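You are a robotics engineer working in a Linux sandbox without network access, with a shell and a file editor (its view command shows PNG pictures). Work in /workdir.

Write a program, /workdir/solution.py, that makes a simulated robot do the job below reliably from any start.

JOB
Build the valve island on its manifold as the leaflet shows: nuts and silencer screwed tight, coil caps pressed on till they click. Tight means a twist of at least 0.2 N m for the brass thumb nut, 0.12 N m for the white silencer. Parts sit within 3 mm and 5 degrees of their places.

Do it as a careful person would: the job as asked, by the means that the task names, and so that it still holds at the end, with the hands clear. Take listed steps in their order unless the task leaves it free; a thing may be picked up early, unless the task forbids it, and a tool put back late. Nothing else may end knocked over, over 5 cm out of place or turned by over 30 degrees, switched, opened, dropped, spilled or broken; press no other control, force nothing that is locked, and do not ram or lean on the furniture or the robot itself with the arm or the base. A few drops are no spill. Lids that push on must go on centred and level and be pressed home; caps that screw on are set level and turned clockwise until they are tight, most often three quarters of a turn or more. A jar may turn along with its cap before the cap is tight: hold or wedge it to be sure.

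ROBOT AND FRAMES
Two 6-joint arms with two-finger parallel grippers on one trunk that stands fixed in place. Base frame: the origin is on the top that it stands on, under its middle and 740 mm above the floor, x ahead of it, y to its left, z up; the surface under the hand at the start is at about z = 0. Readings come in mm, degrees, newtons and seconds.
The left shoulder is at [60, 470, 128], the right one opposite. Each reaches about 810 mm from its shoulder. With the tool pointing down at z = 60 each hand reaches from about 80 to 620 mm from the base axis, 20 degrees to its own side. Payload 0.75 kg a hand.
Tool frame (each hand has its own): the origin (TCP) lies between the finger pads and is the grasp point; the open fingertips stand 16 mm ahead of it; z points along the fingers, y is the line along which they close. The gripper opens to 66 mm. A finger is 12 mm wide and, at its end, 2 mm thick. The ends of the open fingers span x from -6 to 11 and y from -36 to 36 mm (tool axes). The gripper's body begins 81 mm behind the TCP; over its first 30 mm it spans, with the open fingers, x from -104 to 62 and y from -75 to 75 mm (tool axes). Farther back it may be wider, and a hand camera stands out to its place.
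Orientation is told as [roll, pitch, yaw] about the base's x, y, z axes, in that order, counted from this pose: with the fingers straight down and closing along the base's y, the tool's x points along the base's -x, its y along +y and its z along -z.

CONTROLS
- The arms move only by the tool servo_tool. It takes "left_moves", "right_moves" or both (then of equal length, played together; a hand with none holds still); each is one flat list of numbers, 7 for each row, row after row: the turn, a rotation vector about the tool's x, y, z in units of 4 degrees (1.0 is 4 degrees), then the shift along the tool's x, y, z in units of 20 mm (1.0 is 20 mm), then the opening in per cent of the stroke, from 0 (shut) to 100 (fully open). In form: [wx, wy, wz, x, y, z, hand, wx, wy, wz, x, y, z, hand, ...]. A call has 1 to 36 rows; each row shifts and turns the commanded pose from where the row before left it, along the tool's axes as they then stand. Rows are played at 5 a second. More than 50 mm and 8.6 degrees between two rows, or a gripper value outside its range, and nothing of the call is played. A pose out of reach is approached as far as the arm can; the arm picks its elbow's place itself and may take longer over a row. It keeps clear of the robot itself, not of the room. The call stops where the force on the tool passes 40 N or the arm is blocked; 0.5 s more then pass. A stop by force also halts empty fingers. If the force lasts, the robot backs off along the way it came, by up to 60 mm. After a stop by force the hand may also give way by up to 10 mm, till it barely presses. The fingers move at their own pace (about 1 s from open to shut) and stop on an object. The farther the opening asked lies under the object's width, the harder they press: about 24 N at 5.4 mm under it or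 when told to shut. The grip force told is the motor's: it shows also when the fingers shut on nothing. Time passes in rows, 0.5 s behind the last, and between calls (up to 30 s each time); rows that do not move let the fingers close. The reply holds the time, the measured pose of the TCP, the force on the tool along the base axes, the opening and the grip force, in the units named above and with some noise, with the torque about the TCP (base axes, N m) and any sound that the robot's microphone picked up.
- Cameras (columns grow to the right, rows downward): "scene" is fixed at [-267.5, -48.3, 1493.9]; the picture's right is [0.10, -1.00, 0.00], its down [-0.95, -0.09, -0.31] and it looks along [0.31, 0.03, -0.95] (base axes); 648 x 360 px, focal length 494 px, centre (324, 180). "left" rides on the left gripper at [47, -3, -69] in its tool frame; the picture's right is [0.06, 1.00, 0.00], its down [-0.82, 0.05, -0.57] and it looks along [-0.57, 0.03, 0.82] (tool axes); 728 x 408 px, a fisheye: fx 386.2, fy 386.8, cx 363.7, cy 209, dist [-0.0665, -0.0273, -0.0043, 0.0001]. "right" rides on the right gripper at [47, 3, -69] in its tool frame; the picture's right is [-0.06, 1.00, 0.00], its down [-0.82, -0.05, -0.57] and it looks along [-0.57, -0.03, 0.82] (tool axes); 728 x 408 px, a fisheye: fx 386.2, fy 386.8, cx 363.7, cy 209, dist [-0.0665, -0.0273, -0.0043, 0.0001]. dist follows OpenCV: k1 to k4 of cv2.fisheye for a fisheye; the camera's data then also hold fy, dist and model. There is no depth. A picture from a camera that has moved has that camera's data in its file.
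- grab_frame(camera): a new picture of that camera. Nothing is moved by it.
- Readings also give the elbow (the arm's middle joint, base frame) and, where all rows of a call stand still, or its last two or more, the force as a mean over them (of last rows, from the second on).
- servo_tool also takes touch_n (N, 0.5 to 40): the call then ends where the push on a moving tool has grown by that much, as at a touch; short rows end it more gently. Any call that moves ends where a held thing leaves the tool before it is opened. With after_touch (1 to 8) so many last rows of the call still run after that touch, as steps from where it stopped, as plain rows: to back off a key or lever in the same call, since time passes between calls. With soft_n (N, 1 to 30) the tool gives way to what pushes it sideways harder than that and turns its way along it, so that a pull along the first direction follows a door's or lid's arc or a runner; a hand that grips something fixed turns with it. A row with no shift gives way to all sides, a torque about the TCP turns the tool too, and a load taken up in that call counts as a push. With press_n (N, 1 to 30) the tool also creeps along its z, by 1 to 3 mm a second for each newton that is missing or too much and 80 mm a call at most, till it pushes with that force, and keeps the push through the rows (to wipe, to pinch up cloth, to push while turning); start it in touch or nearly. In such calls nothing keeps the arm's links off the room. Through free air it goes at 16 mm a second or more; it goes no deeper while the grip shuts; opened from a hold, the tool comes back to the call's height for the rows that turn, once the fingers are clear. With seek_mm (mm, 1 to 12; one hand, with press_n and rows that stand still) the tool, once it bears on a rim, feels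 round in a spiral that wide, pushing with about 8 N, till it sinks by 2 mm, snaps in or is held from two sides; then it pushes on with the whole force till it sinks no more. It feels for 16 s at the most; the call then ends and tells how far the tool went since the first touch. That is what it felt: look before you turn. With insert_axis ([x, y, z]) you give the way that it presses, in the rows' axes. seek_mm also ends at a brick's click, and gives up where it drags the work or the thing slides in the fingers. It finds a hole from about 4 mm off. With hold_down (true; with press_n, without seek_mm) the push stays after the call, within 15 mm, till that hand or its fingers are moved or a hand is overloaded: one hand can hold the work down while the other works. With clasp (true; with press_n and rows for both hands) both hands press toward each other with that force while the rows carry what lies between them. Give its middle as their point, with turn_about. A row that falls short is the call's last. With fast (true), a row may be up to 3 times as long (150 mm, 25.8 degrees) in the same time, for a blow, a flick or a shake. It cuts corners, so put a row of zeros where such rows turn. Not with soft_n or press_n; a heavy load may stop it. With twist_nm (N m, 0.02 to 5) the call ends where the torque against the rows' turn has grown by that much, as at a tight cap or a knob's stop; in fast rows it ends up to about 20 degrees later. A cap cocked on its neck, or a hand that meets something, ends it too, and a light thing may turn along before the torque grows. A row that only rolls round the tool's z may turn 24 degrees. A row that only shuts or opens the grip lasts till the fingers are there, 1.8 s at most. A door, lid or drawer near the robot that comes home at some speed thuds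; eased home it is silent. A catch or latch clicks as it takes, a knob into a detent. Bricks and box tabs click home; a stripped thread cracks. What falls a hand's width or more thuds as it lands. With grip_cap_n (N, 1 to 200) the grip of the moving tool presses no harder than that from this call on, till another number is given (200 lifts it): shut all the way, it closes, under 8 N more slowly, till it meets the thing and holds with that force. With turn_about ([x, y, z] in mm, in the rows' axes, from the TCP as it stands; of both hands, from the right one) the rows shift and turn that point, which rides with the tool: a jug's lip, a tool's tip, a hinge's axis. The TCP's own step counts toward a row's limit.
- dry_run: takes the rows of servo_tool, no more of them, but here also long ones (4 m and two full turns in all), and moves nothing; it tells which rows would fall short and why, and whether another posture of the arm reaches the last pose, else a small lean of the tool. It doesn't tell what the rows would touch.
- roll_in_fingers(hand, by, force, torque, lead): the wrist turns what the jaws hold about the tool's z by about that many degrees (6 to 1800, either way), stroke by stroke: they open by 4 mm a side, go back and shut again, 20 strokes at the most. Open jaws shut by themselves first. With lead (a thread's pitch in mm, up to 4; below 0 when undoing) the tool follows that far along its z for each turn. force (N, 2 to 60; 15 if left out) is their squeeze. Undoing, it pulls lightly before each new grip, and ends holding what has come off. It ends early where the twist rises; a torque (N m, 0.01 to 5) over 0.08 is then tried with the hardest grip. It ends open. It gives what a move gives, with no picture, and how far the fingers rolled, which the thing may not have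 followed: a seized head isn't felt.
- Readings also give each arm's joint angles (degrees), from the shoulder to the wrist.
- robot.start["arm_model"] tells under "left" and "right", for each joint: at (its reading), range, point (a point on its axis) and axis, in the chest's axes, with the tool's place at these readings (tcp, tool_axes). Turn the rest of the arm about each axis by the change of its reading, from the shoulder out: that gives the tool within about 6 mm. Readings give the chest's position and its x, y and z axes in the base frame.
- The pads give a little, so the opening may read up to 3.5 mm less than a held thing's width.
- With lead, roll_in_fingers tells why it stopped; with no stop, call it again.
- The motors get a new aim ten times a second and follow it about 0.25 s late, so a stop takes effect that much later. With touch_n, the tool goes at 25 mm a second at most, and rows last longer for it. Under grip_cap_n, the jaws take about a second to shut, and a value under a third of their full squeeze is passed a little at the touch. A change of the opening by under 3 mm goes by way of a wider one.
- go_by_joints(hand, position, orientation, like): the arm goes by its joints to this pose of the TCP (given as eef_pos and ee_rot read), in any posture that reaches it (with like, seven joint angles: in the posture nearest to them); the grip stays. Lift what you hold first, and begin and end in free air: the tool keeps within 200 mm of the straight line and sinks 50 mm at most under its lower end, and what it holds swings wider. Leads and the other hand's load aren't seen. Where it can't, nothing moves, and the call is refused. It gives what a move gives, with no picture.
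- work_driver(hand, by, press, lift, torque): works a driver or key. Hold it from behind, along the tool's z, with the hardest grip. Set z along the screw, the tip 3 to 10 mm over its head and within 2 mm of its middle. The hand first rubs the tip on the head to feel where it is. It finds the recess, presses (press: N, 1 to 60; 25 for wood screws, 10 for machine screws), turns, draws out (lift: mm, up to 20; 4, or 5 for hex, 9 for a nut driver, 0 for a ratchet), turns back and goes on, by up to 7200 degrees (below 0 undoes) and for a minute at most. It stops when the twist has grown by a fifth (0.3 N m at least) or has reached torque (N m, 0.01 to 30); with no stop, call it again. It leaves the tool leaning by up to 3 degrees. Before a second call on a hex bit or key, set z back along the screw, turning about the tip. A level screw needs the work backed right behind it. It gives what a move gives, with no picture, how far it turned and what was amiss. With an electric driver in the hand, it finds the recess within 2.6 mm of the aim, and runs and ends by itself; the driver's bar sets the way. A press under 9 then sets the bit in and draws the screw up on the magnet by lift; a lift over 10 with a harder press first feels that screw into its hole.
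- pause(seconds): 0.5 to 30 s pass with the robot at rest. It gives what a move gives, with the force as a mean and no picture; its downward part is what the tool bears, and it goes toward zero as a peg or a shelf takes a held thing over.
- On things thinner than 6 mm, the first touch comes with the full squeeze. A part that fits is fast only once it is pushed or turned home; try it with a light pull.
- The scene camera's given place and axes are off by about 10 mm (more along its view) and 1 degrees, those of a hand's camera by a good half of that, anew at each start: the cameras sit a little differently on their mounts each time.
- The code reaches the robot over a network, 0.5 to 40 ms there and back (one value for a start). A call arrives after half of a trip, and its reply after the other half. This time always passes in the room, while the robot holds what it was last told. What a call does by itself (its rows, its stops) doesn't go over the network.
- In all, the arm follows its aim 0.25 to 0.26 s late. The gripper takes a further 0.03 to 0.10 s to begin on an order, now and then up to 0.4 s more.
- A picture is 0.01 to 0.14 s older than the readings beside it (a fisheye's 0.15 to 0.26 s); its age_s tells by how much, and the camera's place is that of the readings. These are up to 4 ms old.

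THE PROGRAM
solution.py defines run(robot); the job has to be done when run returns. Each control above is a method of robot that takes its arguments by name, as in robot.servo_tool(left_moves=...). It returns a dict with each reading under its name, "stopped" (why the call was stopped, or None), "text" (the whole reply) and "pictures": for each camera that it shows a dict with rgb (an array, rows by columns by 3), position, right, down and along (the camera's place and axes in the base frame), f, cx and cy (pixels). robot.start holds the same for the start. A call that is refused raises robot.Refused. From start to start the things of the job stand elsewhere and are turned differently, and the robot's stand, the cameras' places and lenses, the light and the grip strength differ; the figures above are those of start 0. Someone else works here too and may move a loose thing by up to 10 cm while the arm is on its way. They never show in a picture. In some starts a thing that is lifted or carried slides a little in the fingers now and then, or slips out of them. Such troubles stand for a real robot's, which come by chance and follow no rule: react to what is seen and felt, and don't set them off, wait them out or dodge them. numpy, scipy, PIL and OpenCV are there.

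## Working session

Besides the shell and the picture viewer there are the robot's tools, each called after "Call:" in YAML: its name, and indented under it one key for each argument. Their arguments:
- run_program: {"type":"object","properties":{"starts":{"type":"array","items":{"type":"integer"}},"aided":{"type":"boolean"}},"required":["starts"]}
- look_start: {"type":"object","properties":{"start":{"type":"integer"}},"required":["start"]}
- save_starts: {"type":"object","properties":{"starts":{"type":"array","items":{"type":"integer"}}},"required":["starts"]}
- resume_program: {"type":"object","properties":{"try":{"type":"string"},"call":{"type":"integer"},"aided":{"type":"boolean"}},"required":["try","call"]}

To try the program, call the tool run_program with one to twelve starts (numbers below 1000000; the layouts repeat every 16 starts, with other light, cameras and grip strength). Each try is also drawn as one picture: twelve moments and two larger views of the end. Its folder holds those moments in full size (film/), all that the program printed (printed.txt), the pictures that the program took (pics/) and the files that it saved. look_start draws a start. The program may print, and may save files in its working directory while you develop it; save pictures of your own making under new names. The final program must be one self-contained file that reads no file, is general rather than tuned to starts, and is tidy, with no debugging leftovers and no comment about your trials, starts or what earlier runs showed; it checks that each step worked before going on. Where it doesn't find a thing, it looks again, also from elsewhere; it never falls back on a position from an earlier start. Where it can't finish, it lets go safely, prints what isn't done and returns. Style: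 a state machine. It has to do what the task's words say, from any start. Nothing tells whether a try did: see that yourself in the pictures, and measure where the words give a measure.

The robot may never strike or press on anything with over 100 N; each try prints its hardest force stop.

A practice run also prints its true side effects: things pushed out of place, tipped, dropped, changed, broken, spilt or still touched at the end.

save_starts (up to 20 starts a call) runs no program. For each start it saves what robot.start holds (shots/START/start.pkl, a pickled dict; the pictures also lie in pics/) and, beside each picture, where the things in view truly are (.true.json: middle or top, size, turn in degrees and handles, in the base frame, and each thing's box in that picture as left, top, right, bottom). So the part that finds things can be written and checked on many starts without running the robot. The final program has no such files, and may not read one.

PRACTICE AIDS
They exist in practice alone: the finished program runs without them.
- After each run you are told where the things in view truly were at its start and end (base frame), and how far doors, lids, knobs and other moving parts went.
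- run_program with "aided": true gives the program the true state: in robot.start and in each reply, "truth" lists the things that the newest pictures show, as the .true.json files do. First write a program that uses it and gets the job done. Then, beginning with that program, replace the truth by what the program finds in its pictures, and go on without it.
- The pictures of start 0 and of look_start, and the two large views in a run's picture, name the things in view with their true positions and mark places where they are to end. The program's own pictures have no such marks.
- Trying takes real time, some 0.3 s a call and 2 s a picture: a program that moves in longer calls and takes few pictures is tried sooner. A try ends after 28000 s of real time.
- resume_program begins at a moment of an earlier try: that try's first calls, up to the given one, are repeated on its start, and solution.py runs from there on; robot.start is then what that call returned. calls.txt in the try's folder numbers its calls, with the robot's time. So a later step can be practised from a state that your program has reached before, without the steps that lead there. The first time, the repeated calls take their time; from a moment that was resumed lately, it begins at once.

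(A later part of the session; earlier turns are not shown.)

```bash
cd /workdir; cat src/a_geometry.py src/b_shapes.py
```

```text
"""Builds the valve island of the leaflet with two arms and their hand cameras.

Lengths are in mm, angles in radians unless a name says degrees, poses are 4 x 4 matrices. The joint
readings are some degrees off, so each arm is first calibrated on the manifold; "world" poses are poses in
the frame that both arms then share. A state machine fetches, fits, fastens and checks one part after another.
"""
import functools
import itertools
from dataclasses import dataclass, field

import cv2
import numpy as np
from scipy.optimize import least_squares
from scipy.spatial.transform import Rotation

cv2.setNumThreads(1)
DEG = np.pi / 180


# ------------------------------------------------------------------------------------------------ geometry

def shift(x=0.0, y=0.0, z=0.0):
    pose = np.eye(4)
    pose[:3, 3] = x, y, z
    return pose


def turn(axis, angle):
    """The turn about the x (0), y (1) or z (2) axis."""
    pose, i, j = np.eye(4), (axis + 1) % 3, (axis + 2) % 3
    pose[i, i] = pose[j, j] = np.cos(angle)
    pose[j, i], pose[i, j] = np.sin(angle), -np.sin(angle)
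    return pose


def from_vector(vector):
    """The pose with this rotation vector (first three numbers) and position (last three)."""
    pose = shift(*vector[3:])
    pose[:3, :3] = cv2.Rodrigues(np.array(vector[:3], float))[0]
    return pose


def to_vector(pose):
    return np.r_[Rotation.from_matrix(pose[:3, :3]).as_rotvec(), pose[:3, 3]]


def inverse(pose):
    back = np.eye(4)
    back[:3, :3] = pose[:3, :3].T
    back[:3, 3] = -back[:3, :3] @ pose[:3, 3]
    return back


def apply(pose, points):
    return np.asarray(points, float) @ pose[:3, :3].T + pose[:3, 3]


def heading(pose):
    return np.arctan2(pose[1, 0], pose[0, 0])


def tilt(pose):
    return np.arccos(np.clip(pose[2, 2], -1, 1))


def apart(a, b):
    """The level distance between two poses."""
    return np.hypot(*(a[:2, 3] - b[:2, 3]))


def between(a, b, share):
    """The pose that share of the straight way from a to b."""
    return a @ from_vector(share * to_vector(inverse(a) @ b))


def spread(turns_deg, shifts):
    """Six standard deviations for a pose, from one or three for its turns and for its shifts."""
    return np.r_[np.broadcast_to(turns_deg, 3) * DEG, np.broadcast_to(shifts, 3)]


DOWN = turn(1, np.pi)


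def tool_pose(position, yaw=0.0, pitch=0.0):
    """Fingers down; the camera looks along yaw, and a pitch leans the fingertips toward its side."""
    return shift(*position) @ turn(2, yaw) @ turn(1, pitch) @ DOWN


# ---------------------------------------------------------------------------------------------- kinematics

SHOULDERS = {"left": np.array([60.0, 470.0, 128.0]), "right": np.array([60.0, -470.0, 128.0])}
UPPER_ARM, ELBOW_BEND, FOREARM, HAND = 305.86, 11.227 * DEG, 300.0, 199.7
JOINT_RANGE = np.array([[-170, -95, 24, -100, 10, -168], [170, 66, 172, 100, 122, 168]]) * DEG


def forward(side, q):
    """The tool's pose at these joint angles."""
    elbow = shift(*SHOULDERS[side]) @ turn(2, q[0]) @ turn(1, q[1] + ELBOW_BEND) @ shift(z=UPPER_ARM)
    wrist = elbow @ turn(1, q[2] - ELBOW_BEND - np.pi / 2) @ shift(x=FOREARM)
    return wrist @ turn(0, q[3]) @ turn(1, q[4]) @ turn(0, q[5]) @ turn(1, np.pi / 2) @ shift(z=HAND)


def joints_for(side, tool):
    """The joint angles for this pose of the tool; the arm is stretched where the pose is too far."""
    wrist = tool[:3, 3] - HAND * tool[:3, 2] - SHOULDERS[side]
    reach = min(np.linalg.norm(wrist), UPPER_ARM + FOREARM - 1e-6)
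    at_shoulder = np.arccos((UPPER_ARM ** 2 + reach ** 2 - FOREARM ** 2) / (2 * UPPER_ARM * reach))
    at_elbow = np.arccos((UPPER_ARM ** 2 + FOREARM ** 2 - reach ** 2) / (2 * UPPER_ARM * FOREARM))
    waist = np.arctan2(wrist[1], wrist[0])
    shoulder = np.arctan2(np.hypot(*wrist[:2]), wrist[2]) - at_shoulder - ELBOW_BEND
    elbow = np.pi - at_elbow + ELBOW_BEND
    rest = turn(1, np.pi / 2 - shoulder - elbow) @ turn(2, -waist) @ tool @ turn(1, -np.pi / 2)
    return np.array([waist, shoulder, elbow, np.arctan2(rest[1, 0], -rest[2, 0]),
                     np.arccos(np.clip(rest[0, 0], -1, 1)), np.arctan2(rest[0, 1], rest[0, 2])])


def tool_reading(reply, side):
    pose = shift(*reply[side + "_eef_pos"])
    pose[:3, :3] = Rotation.from_euler("xyz", reply[side + "_ee_rot"], degrees=True).as_matrix()
    return pose @ DOWN


def camera_reading(data):
    pose = shift(*data["position"])
    pose[:3, :3] = Rotation.from_matrix(np.c_[data["right"], data["down"], data["along"]]).as_matrix()
    return pose
from a_geometry import *


# -------------------------------------------------------------------------------------------------- shapes

# How the colour changes from inside a thing to outside it.
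TONES = {"any": (0, 0, 0), "dark": (0.58, 0.58, 0.58), "light": (-0.58, -0.58, -0.58), "green": (1, -1, 0),
         "yellow": (-0.5, -0.5, 1), "blue": (1, 0, -1), "brass": (-1, 0, 1)}
UP = np.array([0.0, 0.0, 1.0])


class Shape:
    """Boxes and upright posts, with points along the edges that a camera may see of them.

    Each edge point has six vectors: its place, the edge's direction, the normals of the two faces that meet
    there, the way out of the thing and the tone.
    """

    def __init__(self, step=1.0):
        """Straight edges get a point every step, round ones every mm."""
        self.step, self.boxes, self.posts, self.edges = step, [], [], np.zeros((0, 6, 3))

    def line(self, start, end, face, other, out, tone):
        start, end = np.array(start, float), np.array(end, float)
        count = max(2, round(np.linalg.norm(end - start) / self.step))
        places = start + np.outer((np.arange(count) + 0.5) / count, end - start)
        rows = np.broadcast_arrays(places, (end - start) / np.linalg.norm(end - start), face, other, out, TONES[tone])
        self.edges = np.r_[self.edges, np.stack(rows, 1)]
        return self

    def rim(self, x, y, z, radius, tone, facing=1, wall=0):
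        """A level circle; without a wall it is the mouth of a hole."""
        count = max(12, round(2 * np.pi * radius))
        angles = np.arange(count) * 2 * np.pi / count
        out = np.c_[np.cos(angles), np.sin(angles), 0 * angles]
        rows = np.broadcast_arrays(out * radius + (x, y, z), np.cross(UP, out), facing * UP, wall * out,
                                   out + wall * facing * UP, TONES[tone])
        self.edges = np.r_[self.edges, np.stack(rows, 1)]
        return self

    def box(self, xs, ys, zs, tone=None):
        ends, axes = np.array([xs, ys, zs], float).T, np.eye(3)
        self.boxes.append(ends)
        for a, i, j in itertools.product(range(3), (0, 1), (0, 1)) if tone else ():
            b, c = (a + 1) % 3, (a + 2) % 3
            corners = ends.copy()
            corners[:, b], corners[:, c] = ends[i, b], ends[j, c]
            face, other = (2 * i - 1) * axes[b], (2 * j - 1) * axes[c]
            self.line(*corners, face, other, face + other, tone)
        return self

    def post(self, x, y, zs, radius, tone=None, rims=(True, True)):
        self.posts.append((np.array([x, y], float), zs, radius, tone))
        for z, facing, wanted in zip(zs, (-1, 1), rims):
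            if tone and wanted:
                self.rim(x, y, z, radius, tone, facing, wall=1)
        return self

    def edges_from(self, eye):
        """Place, direction, way out and tone of the edge points that face this eye."""
        place, along, face, other, out, tone = self.edges.transpose(1, 0, 2)
        first, second = ((eye - place) * face).sum(1) > 0, ((eye - place) * other).sum(1) > 0
        rows = [np.stack([place, along, out, tone * (first != second)[:, None]], 1)[first | second]]
        for centre, zs, radius, tone in self.posts:
            way = eye[:2] - centre
            if tone and np.hypot(*way) > 1.3 * radius:
                heights = np.arange(zs[0] + self.step / 2, zs[1], self.step)
                for sign in (-1, 1):
                    angle = np.arctan2(way[1], way[0]) + sign * np.arccos(radius / np.hypot(*way))
                    out = np.array([np.cos(angle), np.sin(angle), 0])
                    places = np.r_[centre, 0] + radius * out + np.outer(heights, UP)
                    rows.append(np.stack(np.broadcast_arrays(places, UP, out, TONES[tone]), 1))
        return np.concatenate(rows)

    def solids(self):
        """The boxes' low and high corners; the posts' middles, feet, tops and radii; a ball round them all."""
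        boxes = np.reshape(self.boxes, (-1, 2, 3))
        posts = np.reshape([(*centre, *zs, radius) for centre, zs, radius, _ in self.posts], (-1, 5))
        corners = np.r_[boxes.reshape(-1, 3), posts[:, :3] - posts[:, 4:] * (1, 1, 0),
                        posts[:, [0, 1, 3]] + posts[:, 4:] * (1, 1, 0)]
        ball = (corners.min(0) + corners.max(0)) / 2, np.linalg.norm(np.ptp(corners, axis=0)) / 2
        return boxes[:, 0], boxes[:, 1], posts[:, :2], *posts[:, 2:].T, ball

    def hides(self, eye, points, grow):
        """Which points lie behind or inside the solids, seen from the eye."""
        lows, highs, middles, feet, tops, radii, _ = self.solids
        rays = points - eye + 1e-9
        a, b = (lows - grow - eye) / rays[:, None], (highs + grow - eye) / rays[:, None]
        square, starts = (rays[:, :2] ** 2).sum(1, keepdims=True), eye[:2] - middles
        nearest = -rays[:, :2] @ starts.T / square
        half = np.sqrt(np.maximum(nearest ** 2 - ((starts ** 2).sum(1) - (radii + grow) ** 2) / square, 0))
        c, d = (feet - grow - eye[2]) / rays[:, 2:], (tops + grow - eye[2]) / rays[:, 2:]
        enter = np.hstack([np.minimum(a, b).max(2), np.maximum(nearest - half, np.minimum(c, d))])
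        leave = np.hstack([np.maximum(a, b).min(2), np.minimum(nearest + half, np.maximum(c, d))])
        return ((leave > enter) & (enter < 1) & (leave > 0)).any(1)

    def distance(self, points):
        """How far each point is from the solids; below zero inside them."""
        lows, highs, middles, feet, tops, radii, _ = self.solids
        points = points[:, None]
        beside = np.linalg.norm(points[..., :2] - middles, axis=2) - radii
        above = np.maximum(feet - points[..., 2], points[..., 2] - tops)
        beyond = np.hstack([np.maximum(lows - points, points - highs), np.dstack([beside, above, beside - 1e3])])
        return (np.linalg.norm(np.maximum(beyond, 0), axis=2) + np.minimum(beyond.max(2), 0)).min(1)


# The world's origin is on the table under the manifold's middle, with x toward its back and y to the left.
DECK = 32.0
STATIONS = (72.0, 24.0, -24.0, -72.0)
STUD_X, STUD_Y, STUD_SHOULDER, STUD_TOP = -22.0, 120.0, DECK + 26.3, DECK + 50.0
EXHAUST = (27.0, -120.0)
DOWEL_TOP = DECK + 10.7
PLATE_HEIGHT, VALVE_HEIGHT, TUBE_X, TUBE_TOP, COIL_HEIGHT, BAR_HEIGHT = 3.0, 23.0, 17.0, 63.0, 30.0, 8.0


def manifold_shape():
    shape = Shape(4).box((-44.9, 44.9), (-144.8, 144.8), (0, DECK), "dark").rim(*EXHAUST, DECK, 6.5, "dark")
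    shape.box((-60, -45), (-90, 90), (8, 24)).box((-15, 15), (-170, 170), (0, 7))
    for y in STATIONS:
        for x in (-14, 0, 14):
            shape.rim(x, y, DECK + 0.3, 3.27, "dark")
        for x in (-28, 28):
            shape.post(x, y, (DECK, DOWEL_TOP), 2.5)
    for y in (-STUD_Y, STUD_Y):
        shape.post(STUD_X, y, (DECK, STUD_SHOULDER), 6.9, "any", rims=(False, True))
        shape.post(STUD_X, y, (STUD_SHOULDER, STUD_TOP), 2.9, "any", rims=(False, False))
    return shape


def plate_shape():
    shape = Shape().box((-34.85, 34.85), (-12.9, 12.9), (0, PLATE_HEIGHT), "green")
    for x, radius in ((-28, 3.17), (-14, 4.1), (0, 4.1), (14, 4.1), (28, 3.17)):
        shape.rim(x, 0, PLATE_HEIGHT, radius, "any")
    return shape


def valve_shape(tone):
    shape = Shape().box((-34.8, 34.8), (-12.85, 12.85), (0, VALVE_HEIGHT), tone)
    shape.box((32.1, 34.8), (-12.85, 12.85), (VALVE_HEIGHT, 26), tone)
    shape.post(TUBE_X, 0, (VALVE_HEIGHT, TUBE_TOP - 2), 4.42, "any", rims=(True, False))
    return shape.rim(TUBE_X, 0, TUBE_TOP - 1, 3.55, "any")


def coil_shape():
    shape = Shape().box((-13.87, 13.87), (-12.87, 12.87), (0, COIL_HEIGHT), "dark").rim(0, 0, COIL_HEIGHT, 5.2, "dark")
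    shape.box((-17.9, -13.87), (-8.8, 8.8), (8.3, 25.9), "dark")
    for y in (-5, 5):
        shape.box((-24.9, -17.9), (y - 0.4, y + 0.4), (16.3, 22), "brass")
    return shape


def bar_shape():
    shape = Shape(2).box((-133.9, 133.9), (-7.93, 7.93), (0.2, BAR_HEIGHT - 0.2), "dark")
    return shape.rim(-STUD_Y, 0, BAR_HEIGHT, 3.55, "dark").rim(STUD_Y, 0, BAR_HEIGHT, 3.55, "dark")


def cap_shape():
    return Shape().post(0, 0, (0, 12.2), 9.47, "yellow").post(0, 0, (12.2, 14), 8.05).rim(0, 0, 14, 8.05, "any")


def nut_shape():
    return Shape().post(0, 0, (0, 6.1), 7).post(0, 0, (6.1, 15.9), 12.35, "brass").rim(0, 0, 15.9, 3.13, "dark")


def silencer_shape():
    shape = Shape().post(0, 0, (0, 10), 6).post(0, 0, (10, 17), 11.4)
    return shape.post(0, 0, (17, 49.6), 11.47, "any").rim(0, 0, 51.1, 9.9, "any")


def leaflet_shape():
    """The board in its own plane: x runs up it from the middle of its foot."""
    shape = Shape(4).box((0, 297), (-211, 211), (-4, 0))
    for start, end, out in (((0, -210), (0, 210), (-1, 0, 0)), ((0, 210), (297, 210), (0, 1, 0)),
                            ((0, -210), (297, -210), (0, -1, 0))):
        shape.line((*start, 0), (*end, 0), UP, 0, out, "light")
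    return shape


def robot_shape():
    """What stands on the table of the robot, in its base frame: the mast and the arms' feet."""
    shape = Shape().post(-10, 0, (0, 45), 50).post(-10, 0, (45, 100), 38).post(-15, 0, (100, 700), 22)
    for x, y, _ in SHOULDERS.values():
        shape.post(x, y, (0, 8), 100).post(x, y, (8, 165), 70)
    return shape


def finger_shape(width):
    """Three sharp edges of each finger, in the tool's frame."""
    shape = Shape()
    for sign in (-1, 1):
        y = sign * width / 2
        for start, end, out in (((9, y, 16), (-1, y, 16), UP),
                                ((-1.8, y + sign * 0.15, 14), (-15.6, y + sign * 4, -23.5), (-1, 0, 0)),
                                ((9.2, y + sign * 2.7, 14), (14, y + sign * 13.5, -10.5), (1, sign, 0))):
            shape.line(start, end, -UP, 0, out, "dark")
    return shape


def finger_corners(width, sign, z):
    """The corners of a cut through one finger, in the tool's frame."""
    back = 16 - z
    return [(x, sign * (width / 2 + y), z) for x in (-1.2 - 0.37 * back, 9 + 0.2 * back)
            for y in (0.1 * back, 2 + 0.44 * back)]


MANIFOLD, LEAFLET, ROBOT = manifold_shape(), leaflet_shape(), robot_shape()
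LEAFLET_LEAN = shift(z=4) @ turn(1, -61 * DEG)
TABLE = np.array([[-415.0, -590.0], [365.0, 590.0]])

# Colours against the table's grey: the ranges of red, green and blue as shares of the greatest, and of that.
COLOURS = {"green": ((0, 0.78), (1, 1), (0, 0.85), (0.25, 9)), "blue": ((0, 0.75), (0, 0.9), (1, 1), (0.3, 9)),
           "yellow": ((0.88, 1), (0.85, 1), (0, 0.62), (0.4, 9)), "brass": ((0.95, 1), (0.6, 1), (0, 0.78), (0.3, 9)),
           "white": ((0.85, 1), (0.85, 1), (0.8, 1), (1.05, 9)), "grey": ((0.85, 1), (0.85, 1), (0.85, 1), (0.62, 9)),
           "black": ((0.8, 1), (0.8, 1), (0.8, 1), (0, 0.85)), "steel": ((0.93, 1), (0.85, 1), (0.75, 1), (0.2, 1.3))}


@dataclass(eq=False)
class Kind:
    """A kind of part. Its frame is at its foot, with x along its length; the fingers close along its y."""
    name: str
    shape: Shape
    colour: str
    length: float
    width: float
    top: float
    ends: int  # How many turns about z leave it alike; 0 if it is round.
    patches: list  # Where its top shows its colour.
    rest: float = 0.0  # How far over the table it may lie.


RING = [(np.cos(a), np.sin(a)) for a in np.arange(8) * np.pi / 4]
VALVE_TOP = list(itertools.product(range(-28, 9, 6), (-8, 0, 8)))
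PLATE = Kind("seal plate", plate_shape(), "green", 70, 26, PLATE_HEIGHT, 2,
             list(itertools.product(range(-28, 29, 7), (-8.5, 8.5))), rest=14)
BLUE_VALVE = Kind("blue valve", valve_shape("blue"), "blue", 70, 26, VALVE_HEIGHT, 1, VALVE_TOP)
SILVER_VALVE = Kind("silver valve", valve_shape("any"), "grey", 70, 26, VALVE_HEIGHT, 1, VALVE_TOP)
BAR = Kind("clamp bar", bar_shape(), "steel", 268, 16, BAR_HEIGHT, 2, [(x, 0) for x in range(-108, 109, 9)], rest=8)
NUT = Kind("brass nut", nut_shape(), "brass", 25, 25, 16, 0, [(8 * x, 8 * y) for x, y in RING])
SILENCER = Kind("silencer", silencer_shape(), "white", 23, 23, 51, 0, [(5 * x, 5 * y) for x, y in RING])
COIL = Kind("coil", coil_shape(), "black", 28, 26, COIL_HEIGHT, 1, [(9 * x, 9 * y) for x, y in RING])
CAP = Kind("coil cap", cap_shape(), "yellow", 19, 19, 14, 0, [(0, 0)] + [(3 * x, 3 * y) for x, y in RING])
KINDS = (PLATE, BLUE_VALVE, CAP, NUT, BAR, COIL, SILENCER, SILVER_VALVE)
```

```bash
cd /workdir; cat src/c_vision.py
```

```text
from b_shapes import *


# -------------------------------------------------------------------------------------------------- vision

class Picture:
    """A picture of a hand's fisheye camera, with the camera's pose and the pixels that show no finger."""

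    def __init__(self, data, pose, mount, width, grey=150.0):
        self.rgb, self.pose, self.grey, self.kept_slopes = data["rgb"], pose, grey, {}
        self.focal, self.centre, self.bend = np.array([data["f"], data["fy"]]), (data["cx"], data["cy"]), data["dist"]
        self.smooth = cv2.GaussianBlur(self.rgb.astype(np.float32), (0, 0), 0.8)
        self.clear = np.zeros(self.rgb.shape[:2], np.uint8)
        cv2.circle(self.clear, tuple(map(int, self.centre)), 352, 1, -1)
        self.clear[:3], self.clear[-3:] = 0, 0
        for sign, z in itertools.product((-1, 1), np.arange(16, -56, -8)) if mount is not None else ():
            corners = finger_corners(width, sign, z) + finger_corners(width, sign, z - 8)
            outline = cv2.convexHull(self.project(apply(pose @ inverse(mount), corners)).astype(np.int32))
            cv2.fillConvexPoly(self.clear, outline, 0)
            cv2.polylines(self.clear, [outline], True, 0, 7)

    @property
    def eye(self):
        return self.pose[:3, 3]

    def project(self, points):
        local = (points - self.eye) @ self.pose[:3, :3]
        radius = np.hypot(local[..., 0], local[..., 1]) + 1e-9
        angle = np.minimum(np.arctan2(radius, local[..., 2]), 1.3)
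        square, k = angle * angle, self.bend
        scale = angle * (1 + square * (k[0] + square * (k[1] + square * (k[2] + square * k[3])))) / radius
        return local[..., :2] * scale[..., None] * self.focal + self.centre

    def shows(self, pixels):
        return read_at(self.clear, pixels, cv2.INTER_NEAREST) > 0

    def colours(self, points):
        """The colours at these places against the table's grey, and which of the places are in view."""
        pixels = self.project(points)
        return (read_at(self.smooth, pixels) / self.grey).astype(np.float32), self.shows(pixels)

    def slopes(self, blur):
        """How the blurred colours change across and down the picture."""
        if blur not in self.kept_slopes:
            soft = cv2.GaussianBlur(self.smooth, (0, 0), blur)
            self.kept_slopes = {blur: [cv2.Sobel(soft, -1, *way) / 8 * self.clear[..., None] for way in ((1, 0), (0, 1))]}
        return self.kept_slopes[blur]

    def hidden(self, points, things, grow):
        """Which points lie behind any of these (shape, pose) pairs."""
        behind = np.zeros(len(points), bool)
        if len(points) and things:
            middle = points.mean(0)
            sight, size = middle - self.eye, np.linalg.norm(points - middle, axis=1).max() + grow
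            for shape, pose in things:
                centre, radius = shape.solids[-1]
                way = apply(pose, centre) - self.eye
                if np.linalg.norm(way - sight * min(1, way @ sight / (sight @ sight))) < radius + size:
                    back = inverse(pose)
                    behind |= shape.hides(apply(back, self.eye), apply(back, points), grow)
        return behind

    def edge_rows(self, shape, pose, others=(), every=1):
        """The shape's edge points that are in view, in its own frame."""
        rows = shape.edges_from(apply(inverse(pose), self.eye))[::every]
        rows = rows[self.shows(self.project(apply(pose, rows[:, 0])))]
        places = apply(pose, rows[:, 0])
        own = [(shape, pose)] if shape.boxes or shape.posts else []
        return rows[~(self.hidden(places, own, -0.25) | self.hidden(places, others, 0.3))]

    def trace(self, rows, pose):
        """The places of these edge points, their pixels, their outward normals in the picture and their tones."""
        places = apply(pose, rows[:, :1] + 0.1 * rows[:, :3] * [[0], [1], [1]])
        pixels, along, out = self.project(places).transpose(1, 0, 2)
        normals = (along - pixels)[:, ::-1] * (1, -1)
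        normals /= np.linalg.norm(normals, axis=1, keepdims=True) + 1e-12
        normals[(normals * (out - pixels)).sum(1) < 0] *= -1
        return places[:, 0], pixels, normals, rows[:, 3]

    def edges(self, shape, pose, others=(), every=1):
        return self.trace(self.edge_rows(shape, pose, others, every), pose)

    def nearest_edges(self, pixels, normals, tones, reach):
        """How far along each normal the likeliest edge of that tone lies, and how sharp it is (0 to 1)."""
        steps = np.arange(-reach - 1.5, reach + 1.6, 0.5)
        colours = read_at(self.smooth, pixels[:, None] + normals[:, None] * steps[:, None], cv2.INTER_CUBIC)
        rise = toned(colours[:, 2:] - colours[:, :-2], tones[:, None])
        before, at, after, steps = rise[:, :-2], rise[:, 1:-1], rise[:, 2:], steps[2:-2]
        sharp = np.where((at > before) & (at >= after) & (at > 1.5), at / (np.abs(at) + 8), 0)
        best = np.arange(len(at)), (sharp * np.exp(-(steps / reach) ** 2)).argmax(1)
        bend = np.minimum(before[best] - 2 * at[best] + after[best], -1e-6)
        return np.where(sharp[best] > 0, steps[best[1]] + 0.25 * (before - after)[best] / bend, 0), sharp[best]


def read_at(image, pixels, mode=cv2.INTER_LINEAR):
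    if pixels.size == 0:
        return np.zeros(pixels.shape[:-1] + image.shape[2:], image.dtype)
    grid = pixels.astype(np.float32).reshape(-1, pixels.shape[-2], 2)
    return cv2.remap(image, grid, None, mode).reshape(pixels.shape[:-1] + image.shape[2:])


def toned(change, tones, plain=1.0):
    """A colour change measured along the tone, or its size where there is no tone."""
    return np.where(tones.any(-1), (change * tones).sum(-1), plain * np.linalg.norm(change, axis=-1))


@dataclass
class Fit:
    """A pose, what the edges say of it (an information matrix in its own axes) and the share of them found."""
    pose: np.ndarray
    information: np.ndarray
    support: float
    points: int


def fit(views, pose, doubt, others=(), reaches=(6, 4, 3, 2, 2), about=None):
    """Moves the pose till the shapes' edges lie on those of the pictures; views are (picture, shape) pairs.

    doubt holds the standard deviations of the pose's departure from about (by default, where it starts).
    """
    about, prior = pose if about is None else about, np.diag(1 / doubt ** 2)
    for count, reach in enumerate(reaches):
        if count % 3 == 0:
            in_view = [(picture, picture.edge_rows(shape, pose, others)) for picture, shape in views]
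        rows = []
        for picture, edge_rows in in_view:
            places, pixels, normals, tones = picture.trace(edge_rows, pose)
            pulls = ((picture.project(places + 0.01 * pose[:3, :3].T[:, None]) - pixels) * normals).sum(2).T / 0.01
            if len(places):
                rows.append(np.c_[np.cross(apply(inverse(pose), places), pulls), pulls,
                                  np.stack(picture.nearest_edges(pixels, normals, tones, reach), 1)])
        if not rows:
            return Fit(pose, np.zeros((6, 6)), 0.0, 0)
        rows = np.concatenate(rows)
        slopes, gaps, sharp = rows[:, :6], rows[:, 6], rows[:, 7]
        departure, step = to_vector(inverse(about) @ pose), np.zeros(6)
        for scale in np.maximum(reach / np.arange(2, 6), 0.5):
            weights = sharp / (1 + ((gaps - slopes @ step) / scale) ** 2) ** 2 / (2 * scale) ** 2
            information = slopes.T @ (slopes * weights[:, None])
            step = np.linalg.solve(information + prior, slopes.T @ (weights * gaps) - prior @ departure)
        pose = pose @ from_vector(step)
    found = (np.abs(gaps - slopes @ step) < 1) * np.minimum(2 * sharp, 1)
    return Fit(pose, information, found.mean(), len(found))


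def grid(*axes):
    """All triples from three lists of numbers."""
    return np.stack(np.meshgrid(*axes, indexing="ij"), -1).reshape(-1, 3)


def steps(limit, step):
    return np.arange(-(limit // step), limit // step + 1) * step


def scan(views, poses, offsets, blur, others=(), every=2):
    """For each pose, the offset that lays the shapes best on the pictures' edges: (score, pose), best first."""
    results = []
    for pose in poses:
        total, count = np.zeros(len(offsets)), 1
        for picture, shape in views:
            across, down = picture.slopes(blur)
            places, _, normals, tones = picture.edges(shape, pose, others, every)
            pixels = picture.project(places + offsets[:, None])
            rise = toned(read_at(across, pixels) * normals[:, :1] + read_at(down, pixels) * normals[:, 1:], tones, 0.5)
            total, count = total + (rise / (np.abs(rise) + 2)).sum(1), count + len(places)
        results.append((total.max() / count, shift(*offsets[total.argmax()]) @ pose))
    return sorted(results, key=lambda result: -result[0])


def adjoint(pose):
    """Carries a small turn and shift from the pose's axes into those that it is given in."""
    matrix = np.kron(np.eye(2), pose[:3, :3])
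    matrix[3:, :3] = np.cross(pose[:3, 3], pose[:3, :3].T).T
    return matrix


def find_manifold(picture):
    """Searches the middle of the table, in a picture whose pose is only roughly known."""
    views = [(picture, MANIFOLD)]
    starts = scan(views, [shift(x=320) @ turn(2, yaw * DEG) for yaw in steps(24, 3)],
                  grid(steps(140, 5), steps(140, 5), [0]), blur=2.5, every=5)
    return max((fit(views, pose, spread(5, 30), reaches=(14, 12, 10, 8, 6, 4, 3, 2, 2)) for _, pose in starts[:3]),
               key=lambda found: found.support)


def find_leaflet(pictures):
    """The pose of the board, which leans back behind the manifold, and how well it matches (0 to 1)."""
    views = [(picture, LEAFLET) for picture in pictures]
    poses = [shift(x=150) @ turn(2, yaw * DEG) @ LEAFLET_LEAN for yaw in steps(12, 1.5)]
    score, pose = scan(views, poses, grid(steps(60, 3), steps(120, 6), [0]), blur=3, every=4)[0]
    return pose, score


def has_colour(colours, name):
    most = colours.max(-1, keepdims=True)
    values, (low, high) = np.concatenate([colours / (most + 1e-9), most], -1), np.transpose(COLOURS[name])
    return ((values >= low - 1e-4) & (values <= high + 1e-4)).all(-1)


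def outline_scores(picture, kind, points, scale):
    """How well the outline and colour of the kind's top show round each point of a square grid, and at what yaw."""
    colours, seen = picture.colours(points)
    coloured = has_colour(colours, kind.colour) & seen
    layers = np.dstack([np.log(colours + 0.05), coloured]).astype(np.float32)
    layers[~seen, :3] = np.nan
    long, wide, middle = kind.length / scale, kind.width / scale, (len(points) - 1) / 2
    best, best_yaw = np.zeros((2, *seen.shape), np.float32)
    span = 1 if not kind.ends else 90 if kind.length < 1.2 * kind.width else 180
    for yaw in np.arange(0, span, min(12, 900 / kind.length)) if coloured.sum() > 0.3 * long * wide else ():
        rotate = cv2.getRotationMatrix2D((middle, middle), -yaw, 1)
        turned = cv2.warpAffine(layers, rotate, seen.shape)
        score = cv2.blur(turned[..., 3], (round(0.7 * wide), round(0.8 * long)))
        for way, half, size in ((0, long / 2, (round(0.7 * wide), 1)), (1, wide / 2, (1, round(0.8 * long)))):
            change = cv2.transform(cv2.absdiff(np.roll(turned, 1, way), np.roll(turned, -1, way)), np.c_[1.0, 1, 1, 0])
            cv2.patchNaNs(change, 0)
            side = cv2.blur(change / (change + 0.3), size)
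            ends = np.roll(side, round(half), way) * np.roll(side, -round(half), way)
            score *= np.sqrt(np.maximum(ends, 0.25 if kind is BAR and way == 0 else 0))
        score = cv2.warpAffine(score, rotate, seen.shape, flags=cv2.WARP_INVERSE_MAP + cv2.INTER_LINEAR)
        best_yaw[score > best] = yaw * DEG
        best = np.maximum(best, score)
    return best, best_yaw, seen


def spot(pictures, kind, others, near=None, radius=370):
    """Poses where the pictures agree that such a part may stand, best first; near a place, if one is given."""
    scale = 3.0 if kind.length > 50 else 2.0
    size = np.r_[np.ptp(TABLE, axis=0) / scale + 1].astype(int)
    total, views, best, best_yaw = np.zeros((4, *size), np.float32)
    axis = steps(radius, scale)
    for picture in pictures:
        middle = np.round(((picture.eye if near is None else near)[:2] - TABLE[0]) / scale).astype(int)
        x, y = TABLE[0] + scale * middle
        points = grid(x + axis, y + axis, [kind.top + kind.rest]).reshape(len(axis), len(axis), 3)
        score, yaw, seen = outline_scores(picture, kind, points, scale)
        coarse = points[::5, ::5]
        free = ~picture.hidden(coarse.reshape(-1, 3), others, -4).reshape(coarse.shape[:2])
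        seen &= cv2.resize(free.astype(np.uint8), seen.shape, interpolation=cv2.INTER_NEAREST) > 0
        weight = cv2.erode(seen.astype(np.float32), np.ones((round(20 / scale),) * 2))
        weight *= (np.hypot(*np.meshgrid(axis, axis)) < radius) / np.linalg.norm(points - picture.eye, axis=2) ** 3
        onto_table = np.c_[np.eye(2), middle[::-1] - len(axis) // 2]
        score, yaw, weight = (cv2.warpAffine(layer, onto_table, size[::-1], flags=cv2.INTER_NEAREST)
                              for layer in (score, yaw, weight))
        total += weight * cv2.GaussianBlur(cv2.dilate(score, np.ones((3, 3))), (3, 3), 0)
        views += weight
        best_yaw = np.where(weight * score ** 3 > best, yaw, best_yaw)
        best = np.maximum(best, weight * score ** 3)
    score = total / (views + 0.2 / 400 ** 3)
    peaks = np.argwhere((score > 0.12) & (score == cv2.dilate(score, np.ones((9, 9)))))
    found = [(score[i, j], shift(*TABLE[0] + (scale * i, scale * j), kind.rest) @ turn(2, best_yaw[i, j])) for i, j in peaks]
    return sorted(found, key=lambda result: -result[0])


def coloured_share(picture, kind, pose, others=()):
    """The share of the part's top, where that is in view, that has the kind's colour."""
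    points = apply(pose, [(x, y, kind.top + 0.5) for x, y in kind.patches])
    colours, seen = picture.colours(points)
    seen &= ~picture.hidden(points, [(kind.shape, pose), *others], 0)
    return has_colour(colours[seen], kind.colour).sum() / max(seen.sum(), 0.4 * len(points))


def examine(picture, kind, pose, others, slack=5.0):
    """Fits a loose part that stands within slack of this pose. Its support counts its colour too."""
    views, swing = [(picture, kind.shape)], (slack + 4) / kind.length
    poses = [pose @ turn(2, yaw * swing) for yaw in ((-1, -0.5, 0, 0.5, 1) if kind.ends else (0,))]
    along = steps(16 * slack, 2) if kind is BAR else steps(slack, 1.25)
    pose = scan(views, poses, grid(along, steps(slack, 1.25), [0]) @ pose[:3, :3].T, 1.5, others, every=3)[0][1]
    doubt = spread(((8, 2, 5) if kind is BAR else (0.4, 0.4, 5)), (5, 5, 6 if kind.rest else 2))
    found = fit(views, pose, doubt, others, reaches=(9, 7, 5, 3, 2, 2) if kind is BAR else (5, 3, 2, 2))
    found.support *= min(1.0, coloured_share(picture, kind, found.pose, others) / 0.7)
    return found


def ways_round(kind, pose):
    """The poses that the outline of the part's top does not tell apart."""
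    count = 4 if kind is COIL else 2 if kind.ends == 1 else 1
    return [pose @ turn(2, 2 * np.pi * k / count) for k in range(count)]


class Calibration:
    """Where an arm's tool and camera truly are in the world, given its joint readings."""

    DOUBT = np.r_[np.array([30, 0.5, 0.5, 4, 4, 4]) * DEG, 1000, 1000, 15]
    WOBBLE = spread(0.12, 0.35)

    def __init__(self, side, told_mount):
        self.side, self.told_mount, self.seen_mount = side, told_mount, told_mount
        self.sightings, self.grey = [], 150.0
        self.adopt(np.zeros(15))

    def adopt(self, values):
        """The values: the base's yaw, five joint offsets, the base's place, the camera's move on its mount."""
        self.values, self.offsets = values, np.r_[0, values[1:6]]
        self.base = shift(*values[6:9]) @ turn(2, values[0])
        self.mount = from_vector(values[9:]) @ self.seen_mount

    def tool(self, q):
        return self.base @ forward(self.side, q + self.offsets)

    def joints(self, tool):
        return joints_for(self.side, inverse(self.base) @ tool) - self.offsets

    def joints_in(self, data):
        return joints_for(self.side, camera_reading(data) @ inverse(self.told_mount))

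    def picture(self, data, width):
        return Picture(data, self.tool(self.joints_in(data)) @ self.mount, self.mount, width, self.grey)

    def see_fingers(self, shots):
        """Finds the camera's place on the tool from (picture data, opening) pairs."""
        views = [(Picture(data, self.told_mount, None, width), finger_shape(width)) for data, width in shots]
        start = scan(views, [np.eye(4)], grid(steps(12, 1), steps(12, 1), steps(24, 2)), blur=2.5, every=4)[0][1]
        found = fit(views, start, spread(0.6, 8), reaches=(10, 8, 6, 4, 3, 2, 2))
        self.seen_mount = inverse(found.pose) @ self.told_mount
        self.adopt(self.values)
        return found.support > 0.6

    def see_manifold(self, data, picture, found):
        """Adds a view in which the manifold was found, and fits the values to all such views."""
        camera = inverse(found.pose) @ picture.pose
        carry = adjoint(inverse(camera))
        covariance = carry @ np.linalg.inv(found.information + np.diag(1 / spread(5, 30) ** 2)) @ carry.T
        weights = np.linalg.inv(np.linalg.cholesky(covariance + np.diag(self.WOBBLE ** 2)))
        if not self.sightings:
            base = inverse(shift(*found.pose[:2, 3]) @ turn(2, heading(found.pose)))
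            self.adopt(np.r_[heading(base), np.zeros(5), base[:3, 3], np.zeros(6)])
        self.sightings.append((self.joints_in(data), camera, weights))

        def misfit(values):
            self.adopt(values)
            gaps = [w @ to_vector(inverse(self.tool(q) @ self.mount) @ seen) for q, seen, w in self.sightings]
            return np.concatenate([*gaps, values[:9] / self.DOUBT, values[9:] / spread(0.3, 0.25)])

        scale = np.r_[[DEG] * 6, [4] * 3, spread(1, 4)]
        self.adopt(least_squares(misfit, self.values, loss="soft_l1", x_scale=scale, ftol=1e-4).x)
```

```bash
cd /workdir; cat dev.py lib0.py t2.py t4.py; cat solution.py
```

```text
import sys; sys.path.insert(0,'/workdir/src')
import pickle, time, numpy as np, cv2
np.set_printoptions(precision=2,suppress=True,linewidth=200)
def save(n,im): cv2.imwrite(f'/workdir/v/{n}.png',cv2.cvtColor(im,cv2.COLOR_RGB2BGR))
def tile(ims,n):
    ims=list(ims)
    while len(ims)%n: ims.append(np.zeros_like(ims[0]))
    return np.vstack([np.hstack(ims[i:i+n]) for i in range(0,len(ims),n)])
def pics(run,note=None,h=None):
    return [e for e in pickle.load(open(f'/workdir/runs/{run}/log.pkl','rb')) if e['tag']=='pic' and (note is None or e['note']==note) and (h is None or e['h']==h)]
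def draw(p,things=(),s=1,others=(),mask=False,gamma=.75,text=None):
    im=(255*(p.rgb/255.)**gamma).astype(np.uint8)
    if mask: im[p.clear==0]=im[p.clear==0]*.6+np.array([90,0,90])
    im=cv2.resize(im,None,fx=s,fy=s,interpolation=cv2.INTER_CUBIC)
    for sh,T in things:
        _,uv,n,t=p.edges(sh,T,others)
        if not len(uv): continue
        d,w=p.nearest_edges(uv,n,t,2)
        for u,g in zip(uv,(abs(d)<1)&(w>0)): cv2.circle(im,tuple(np.round(((u+.5)*s-.5)*16).astype(int).tolist()),10,(0,255,0) if g else (255,0,0),-1,cv2.LINE_AA,4)
    if text: cv2.putText(im,text,(5,18),0,.55,(255,255,0),1,cv2.LINE_AA)
    return im
def dv(T):
    from a_geometry import to_vector
    v=to_vector(T); v[:3]*=180/np.pi; return v
def refine(build,g,groups,free=None,reaches=(3,2,2,2),doubt=None,prior=1.):
    """groups: list of dict(views=[picture], pose=, others=, doubt=); shared parameters g"""
    from c_vision import apply,inverse,from_vector,to_vector,spread
    g=dict(g); free=list(free or g); m=len(free); g0=dict(g)
    for G in groups: G.setdefault('about',G['pose'])
    for R in reaches:
        S0=build(g); SS=[[build({**g,k:g[k]+e}) for e in(1e-3,-1e-3)] for k in free]; D=[]
        for G in groups:
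            rows=[]; T=G['pose']
            for p in G['views']:
                P,uv,n,t=p.edges(S0,T,G.get('others',()))
                if len(P)<5: continue
                d,w=p.nearest_edges(uv,n,t,R); pu=np.stack([((p.project(P+.01*a)-uv)*n).sum(1)/.01 for a in T[:3,:3].T],1); K=[]
                for S in SS:
                    k=np.zeros(len(P))
                    for s,e in zip(S,(1e-3,-1e-3)):
                        u2=p.edges(s,T,G.get('others',()))[1]
                        if u2.shape==uv.shape and np.abs(u2-uv).max()<.1: k=((u2-uv)*n).sum(1)/e; break
                    K.append(k)
                rows.append(np.c_[np.cross(apply(inverse(T),P),pu),pu,np.array(K).T,d,w])
            if rows: D.append([G,np.concatenate(rows),np.zeros(6)])
        y=np.zeros(m)
        for s in np.maximum(R/np.arange(2,6),.5):
            A=np.eye(m)/prior**2*.1; b=np.zeros(m); Z=[]
            for G,r,x in D:
                J,K,d,w=r[:,:6],r[:,6:-2],r[:,-2],r[:,-1]; W=np.diag(1/G.get('doubt',spread(5,30))**2); x0=to_vector(inverse(G['about'])@G['pose'])
                ww=w/(1+((d-J@x-K@y)/s)**2)**2/(2*s)**2; Hi=np.linalg.inv(J.T@(J*ww[:,None])+W); B=J.T@(K*ww[:,None]); a=J.T@(ww*d)-W@x0
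                A+=K.T@(K*ww[:,None])-B.T@Hi@B; b+=K.T@(ww*d)-B.T@Hi@a; Z.append((Hi,B,a))
            y=np.linalg.solve(A,b)
            for dd,(Hi,B,a) in zip(D,Z): dd[2]=Hi@(a-B@y)
        for k,dy in zip(free,y): g[k]+=dy
        for G,r,x in D: G['pose']=G['pose']@from_vector(x); G['support']=((np.abs(r[:,-2]-r[:,:6]@x-r[:,6:-2]@y)<1)*np.minimum(2*r[:,-1],1)).mean()
    print({k:(round(float(g[k]),2),round(float(s),2)) for k,s in zip(free,np.sqrt(np.diag(np.linalg.inv(A))))},np.mean([G['support'] for G,_,_ in D]).round(3))
    return g
import numpy as np, time, pickle
from scipy.spatial.transform import Rotation as Rot
R0=np.diag([-1.,1,-1])
SH={'left':np.array([60,470,128.]),'right':np.array([60,-470,128.])}
L1=305.86; B1=np.radians(11.227); L2=300.; L3=199.7
def rx(a): c,s=np.cos(a),np.sin(a); return np.array([[1,0,0],[0,c,-s],[0,s,c]])
def ry(a): c,s=np.cos(a),np.sin(a); return np.array([[c,0,s],[0,1,0],[-s,0,c]])
def rz(a): c,s=np.cos(a),np.sin(a); return np.array([[c,-s,0],[s,c,0],[0,0,1]])
RT=np.array([[0,0,1.],[0,1,0],[-1,0,0]])
def fk(h,q):
    A=rz(q[0]); E=SH[h]+A@ry(q[1]+B1)@[0,0,L1]; F=A@ry(q[1]+q[2]-np.pi/2); W=E+F[:,0]*L2
    R=F@rx(q[3])@ry(q[4])@rx(q[5])@RT
    T=np.eye(4);T[:3,:3]=R;T[:3,3]=W+R[:,2]*L3;return T
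def ik(h,T):
    W=T[:3,3]-T[:3,2]*L3-SH[h]; q1=np.arctan2(W[1],W[0]); r=np.hypot(W[0],W[1]); D=np.hypot(r,W[2])
    if D>L1+L2: return None
    a=np.arccos((L1**2+D*D-L2**2)/(2*L1*D)); b=np.arccos((L1**2+L2**2-D*D)/(2*L1*L2))
    q2=np.arctan2(r,W[2])-a-B1; q3=np.pi-b+B1
    M=(rz(q1)@ry(q2+q3-np.pi/2)).T@T[:3,:3]@RT.T
    return np.array([q1,q2,q3,np.arctan2(M[1,0],-M[2,0]),np.arccos(M[0,0]),np.arctan2(M[0,1],M[0,2])])
def pose(r,h):
    T=np.eye(4); T[:3,3]=r[h+'_eef_pos']; T[:3,:3]=Rot.from_euler('xyz',r[h+'_ee_rot'],degrees=True).as_matrix()@R0; return T
def mk(p,rpy):
    T=np.eye(4); T[:3,3]=p; T[:3,:3]=Rot.from_euler('xyz',rpy,degrees=True).as_matrix()@R0; return T
def rpy(T): return Rot.from_matrix(T[:3,:3]@R0).as_euler('xyz',degrees=True)
def rows(A,B,g,mm=40,deg=8):
    rv=Rot.from_matrix(A[:3,:3].T@B[:3,:3]).as_rotvec(); d=B[:3,3]-A[:3,3]
    n=int(max(1,np.ceil(np.linalg.norm(d)/mm),np.ceil(np.degrees(np.linalg.norm(rv))/deg)))
    out=[];R=A[:3,:3]
    for i in range(n):
        out+=list(np.degrees(rv)/n/4)+list(R.T@d/n/20)+[g]
        R=R@Rot.from_rotvec(rv/n).as_matrix()
    return [float(x) for x in out]
class Rig:
    def __init__(s,robot):
        s.robot=robot; s.r=robot.start; s.cmd={h:pose(s.r,h) for h in SH}; s.g={'left':100,'right':100}; s.log=[]
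    def rec(s,r,tag,h):
        s.r=r; s.log.append(dict(tag=tag,h=h,cmd={k:v.copy() for k,v in s.cmd.items()},r={k:v for k,v in r.items() if k!='pictures'})); return r
    def jump(s,h,T):
        s.cmd[h]=T.copy(); return s.rec(s.robot.go_by_joints(hand=h,position=[float(x) for x in T[:3,3]],orientation=[float(x) for x in rpy(T)]),'jump',h)
    def go(s,tag='',kw={},**T):
        R={h:rows(s.cmd[h],T[h],s.g[h]) for h in T}; n=max(map(len,R.values()))
        for h in R:
            R[h]+=[0,0,0,0,0,0,s.g[h]]*((n-len(R[h]))//7); s.cmd[h]=T[h].copy()
        return s.rec(s.robot.servo_tool(**{h+'_moves':R[h] for h in R},**kw),tag,list(T))
    def pic(s,h,tag=''):
        r=s.robot.grab_frame(camera=h); p=r['pictures'][h]; s.log.append(dict(tag='pic',note=tag,h=h,pic=p,cmd={k:v.copy() for k,v in s.cmd.items()},r={k:v for k,v in s.r.items() if k!='pictures'},keys={k:v for k,v in r.items() if k!='pictures'})); return p
    def save(s): pickle.dump(s.log,open('log.pkl','wb'))
from dev import *
from c_vision import *
out={}
for s in range(12):
    L=pickle.load(open(f'runs/006_start{s}/log.pkl','rb')); M0=L[0]['M']
    for h in SHOULDERS:
        E=pics(f'006_start{s}',None,h); F=[e for e in E if e['note']=='fingers']; X0=inverse(tool_reading(F[0]['r'],h))@camera_reading(F[0]['pic'])
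        t=time.time(); c=Calibration(h,X0); c.see_fingers([(e['pic'],e['r'][h+'_width']) for e in F]); sup=[]
        for e in [E[5]]+E[6:9]:
            p=c.picture(e['pic'],66); m=find_manifold(p)
            if m.support>.7: break
        c.see_manifold(e['pic'],p,m)
        for e2 in E[6:9]+[E[5],E[4],E[0],E[1]]+(pics('005_start0','manifold',h)[::2] if s==0 else []):
            if e2 is e: continue
            p=c.picture(e2['pic'],66); v=[(p,MANIFOLD)]
            T=scan(v,[turn(2,a*DEG) for a in steps(4,2)],grid(steps(20,2),steps(20,2),[0]),2,every=3)[0][1]
            m=fit(v,T,spread(3,15),reaches=(12,10,8,6,4,3,2,2)); sup.append((round(float(m.support),2),round(float(np.linalg.norm(m.pose[:3,3])),1)))
            if m.support>.65: c.see_manifold(e2['pic'],p,m)
        R=np.array([dv(inverse(c.tool(q)@c.mount)@seen) for q,seen,w in c.sightings])
        print(s,h[0],np.degrees(c.values[:6]),c.values[6:9]+[*M0[:2],0],dv(from_vector(c.values[9:])),sup[:6],np.abs(R).max(0)[3:].max().round(2),round(time.time()-t,1))
        out[s,h]=c
pickle.dump(out,open('v/cal.pkl','wb'))
from dev import *
from c_vision import *
import json
C=pickle.load(open('v/cal.pkl','rb')); ims=[]
NAME={'green':PLATE,'blue ':BLUE_VALVE,'silve':SILVER_VALVE,'black':COIL,'clamp':BAR,'yello':CAP}
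for s in map(int,sys.argv[1:]):
    t0=time.time(); L=pickle.load(open(f'runs/006_start{s}/log.pkl','rb')); M=L[0]['M']; P=[]
    for h in SHOULDERS:
        Q=[C[s,h].picture(e['pic'],66) for e in pics(f'006_start{s}','survey',h)]
        G=grid(np.arange(-400,130,20),np.arange(-560,561,20),[0.]); grey=np.median(np.concatenate([c[k]*150 for c,k in (p.colours(G) for p in Q)]),0)
        for p in Q: p.grey=grey
        P+=Q
    lp,sc=find_leaflet(P); fixed=[(MANIFOLD,np.eye(4)),(LEAFLET,lp),(ROBOT,C[s,'left'].base)]; t1=time.time()
    parts=[]; rep=[]
    for kind in KINDS:
        t2=time.time(); cands=spot(P,kind,fixed); t2=time.time()-t2
        cands.sort(key=lambda c:-c[0]); tried=[]; res=[]
        for sc_,T in cands:
            if len(tried)>={PLATE:4,CAP:4,COIL:4,BAR:1,SILENCER:1}.get(kind,2)+3: break
            if any(apart(T,U)<12 for U in tried) or any(k.shape.distance(apply(inverse(U),apply(T,[[0,0,kind.rest+3]])))[0]<6 for k,U,_ in parts): continue
            tried.append(T); others=fixed+[(k.shape,U) for k,U,_ in parts if apart(T,U)<200]
            n=[len(p.edges(kind.shape,T,others,3)[0])/np.linalg.norm(p.eye-T[:3,3]) for p in P]; V=[P[i] for i in np.argsort(n)[::-1][:3] if n[i]>.45*max(n)]
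            F=[[examine(p,kind,U,others) for p in V] for U in ways_round(kind,T)]; sc2=[np.mean([f.support for f in r]) for r in F]; k=int(np.argmax(sc2)); f=max(F[k],key=lambda f:f.support)
            tr=[t for t in L[0]['truth'] if NAME[t['name'][:5]] is kind and np.hypot(*(np.array(t['centre'][:2])-M[:2]-f.pose[:2,3]))<15]
            dy=(np.degrees(heading(f.pose))-tr[0]['yaw']-90*(kind is not BAR))%(360/kind.ends) if tr and kind.ends else 0; dy=min(dy,360/max(kind.ends,1)-dy)
            res.append(f"{'*' if tr else ''}{sc_:.2f}/{sc2[k]:.2f}"+(f"({sorted(sc2)[-2]:.2f})" if len(sc2)>1 else '')+f"v{len(V)}"+(f' YAW{dy:.0f}' if dy>5 else ''))
            if sc2[k]>.6: parts.append((kind,f.pose,sc2[k]))
        print(s,kind.name,round(t2,1),len(cands),' '.join(res))
    print('leaflet',round(sc,2),'time',round(t1-t0),round(time.time()-t1),len(parts))
import sys; sys.path.insert(0,'/workdir')
from lib0 import *
def run(robot):
    g=Rig(robot)
    g.jump('left',mk([250,300,300],[0,0,0]))
    T=mk([230,-110,330],[0,62,-90+180*0]); 
    g.jump('right',mk([230,-150,290],[0,-50,90]))
    g.g['left']=40
    for yaw in (0,90,180,-90,45):
        g.jump('left',mk([230,90,270],[0,0,yaw])); g.go(left=g.cmd['left']); g.pic('right',str(yaw))
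    g.save()
```

```bash
cd /workdir; cat collect6.py; ls runs; ls runs/008_start3 runs/008_start3/pics; ls shots | head -30; ls v | head -100
```

```text
import sys; sys.path.insert(0,'/workdir')
from lib0 import *
CAM=np.array([47,0,-69.]); 
def view(h,tgt,yaw,pitch,roll,dist,off=-12):
    T=mk([0,0,0],[roll,pitch,yaw]); a=np.radians(34.7+off); d=np.array([-np.sin(a),0,np.cos(a)])
    T[:3,3]=np.array(tgt)-T[:3,:3]@(CAM+d*dist); return T
def travel(g,h,T):
    """joint-space path as rows"""
    a,b=ik(h,g.cmd[h]),ik(h,T); n=max(1,int(np.ceil(np.abs(b-a).max()/np.radians(3))))
    P=[fk(h,a+(b-a)*i/n) for i in range(1,n+1)]; R=[]; last=g.cmd[h]; prev=last
    for t in P+[None]:
        if t is None or len(rows(last,t,100,45,8.3))>7:
            R+=rows(last,prev,g.g[h],45,8.3); last=prev
        prev=t
    R+=[0,0,0,0,0,0,g.g[h]]; g.cmd[h]=T.copy()
    for i in range(0,len(R),252): g.rec(g.robot.servo_tool(**{h+'_moves':R[i:i+252]}),'travel',h)
def run(robot):
    t0=time.time()
    g=Rig(robot); rng=np.random.default_rng(1)
    P=sorted([t['centre'] for t in robot.start['truth'] if 'plate' in t['name']],key=lambda c:c[1])
    M=np.array([round(P[2][0]/10)*10-60,round((P[2][1]-283)/50)*50-55,31.])
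    g.log.append(dict(tag='M',M=M,truth=robot.start['truth']))
    park={'left':mk([300,400,300],[0,0,0]),'right':mk([300,-400,300],[0,0,0])}
    for h in SH: g.jump(h,park[h])
    for h,sg in (('left',1),('right',-1)):
        for x,y,z,pitch,yaw in [(300,300,300,15,120),(300,300,300,15,60),(340,380,300,15,-30),(300,420,300,30,-90),(220,140,340,30,-90),(240,110,290,10,30)]:
            travel(g,h,mk([x,sg*y,z],[0,pitch,-sg*yaw])); g.pic(h,'survey')
        for dy,yaw,pitch,dist in [(30,70,0,230),(50,0,5,200),(60,-60,10,220)]:
            for k in range(20):
                T=view(h,M+[0,sg*(dy+5*k),0],-sg*yaw,pitch,0,dist); q=ik(h,T)
                if q is not None and q[2]>.45: break
            travel(g,h,T); g.pic(h,'manifold')
        travel(g,h,mk([250,sg*250,200],[0,25,0])); g.pic(h,'fingers')
        g.g[h]=35; g.go('grip',**{h:g.cmd[h]}); g.pic(h,'fingers'); g.g[h]=100; g.go('grip',**{h:g.cmd[h]})
        if abs(robot.start['left_eef_pos'][0]-311.4)+abs(robot.start['right_eef_pos'][0]-258.8)<2:
            items={'left':[('blue',(174,288,30)),('silver',(227,413,30)),('plate',(330,227,16)),('bar',(140,-10,10))],'right':[('coil',(291,-343,15)),('cap',(204,-302,7)),('silencer',(265,-272,25)),('nut',(52,-92,6)),('bar',(140,-10,10))]}[h]
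            for name,c in items:
                n=0
                for yaw in range(-160,260,45):
                    for k in range(30):
                        T=view(h,c,-sg*yaw+rng.uniform(-10,10),rng.uniform(-35,-15) if (yaw//45)%2 else rng.uniform(-10,10),0,(165 if name in('blue','silver') else 200 if name=='bar' else 145)+k*2,rng.uniform(-18,-5)); q=ik(h,T)
                        if q is not None and .45<q[2]<2.6 and abs(q[5])<2.9 and q[4]<2.1 and q[1]>-.9 and T[2,3]>(105 if h=='left' else 85) and 90<T[0,3]<335 and np.hypot(T[0,3]-60,T[1,3]-sg*470)>190:
                            if n==0: U=T.copy(); U[2,3]+=30; travel(g,h,U if ik(h,U) is not None else T)
                            travel(g,h,T); g.pic(h,name); n+=1; break
                U=g.cmd[h].copy(); U[2,3]+=30
                if ik(h,U) is not None: travel(g,h,U)
        travel(g,h,park[h])
    g.save(); print('end',time.time()-t0)
002_start6
003_start0
004_start0
004_start1
004_start2
005_start0
005_start13
005_start7
006_start0
006_start1
006_start10
006_start11
006_start2
006_start3
006_start4
006_start5
006_start6
006_start7
006_start8
006_start9
007_start0
007_start1
008_start3
runs/008_start3:
calls.txt
film
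film.png
log.pkl
pics
printed.txt
solution.py

runs/008_start3/pics:
000_left.json
000_left.png
000_right.json
000_right.png
000_scene.json
000_scene.png
006_right.json
006_right.png
009_right.json
009_right.png
013_right.json
013_right.png
016_right.json
016_right.png
020_right.json
020_right.png
0
1
10
11
12
13
14
15
2
3
4
5
6
7
8
9
V.pkl
V2.pkl
V3.pkl
a.png
b.png
c.png
cal.pkl
cal0.pkl
fing.pkl
g.pkl
m0.png
m1.png
o1.txt
o2.txt
```

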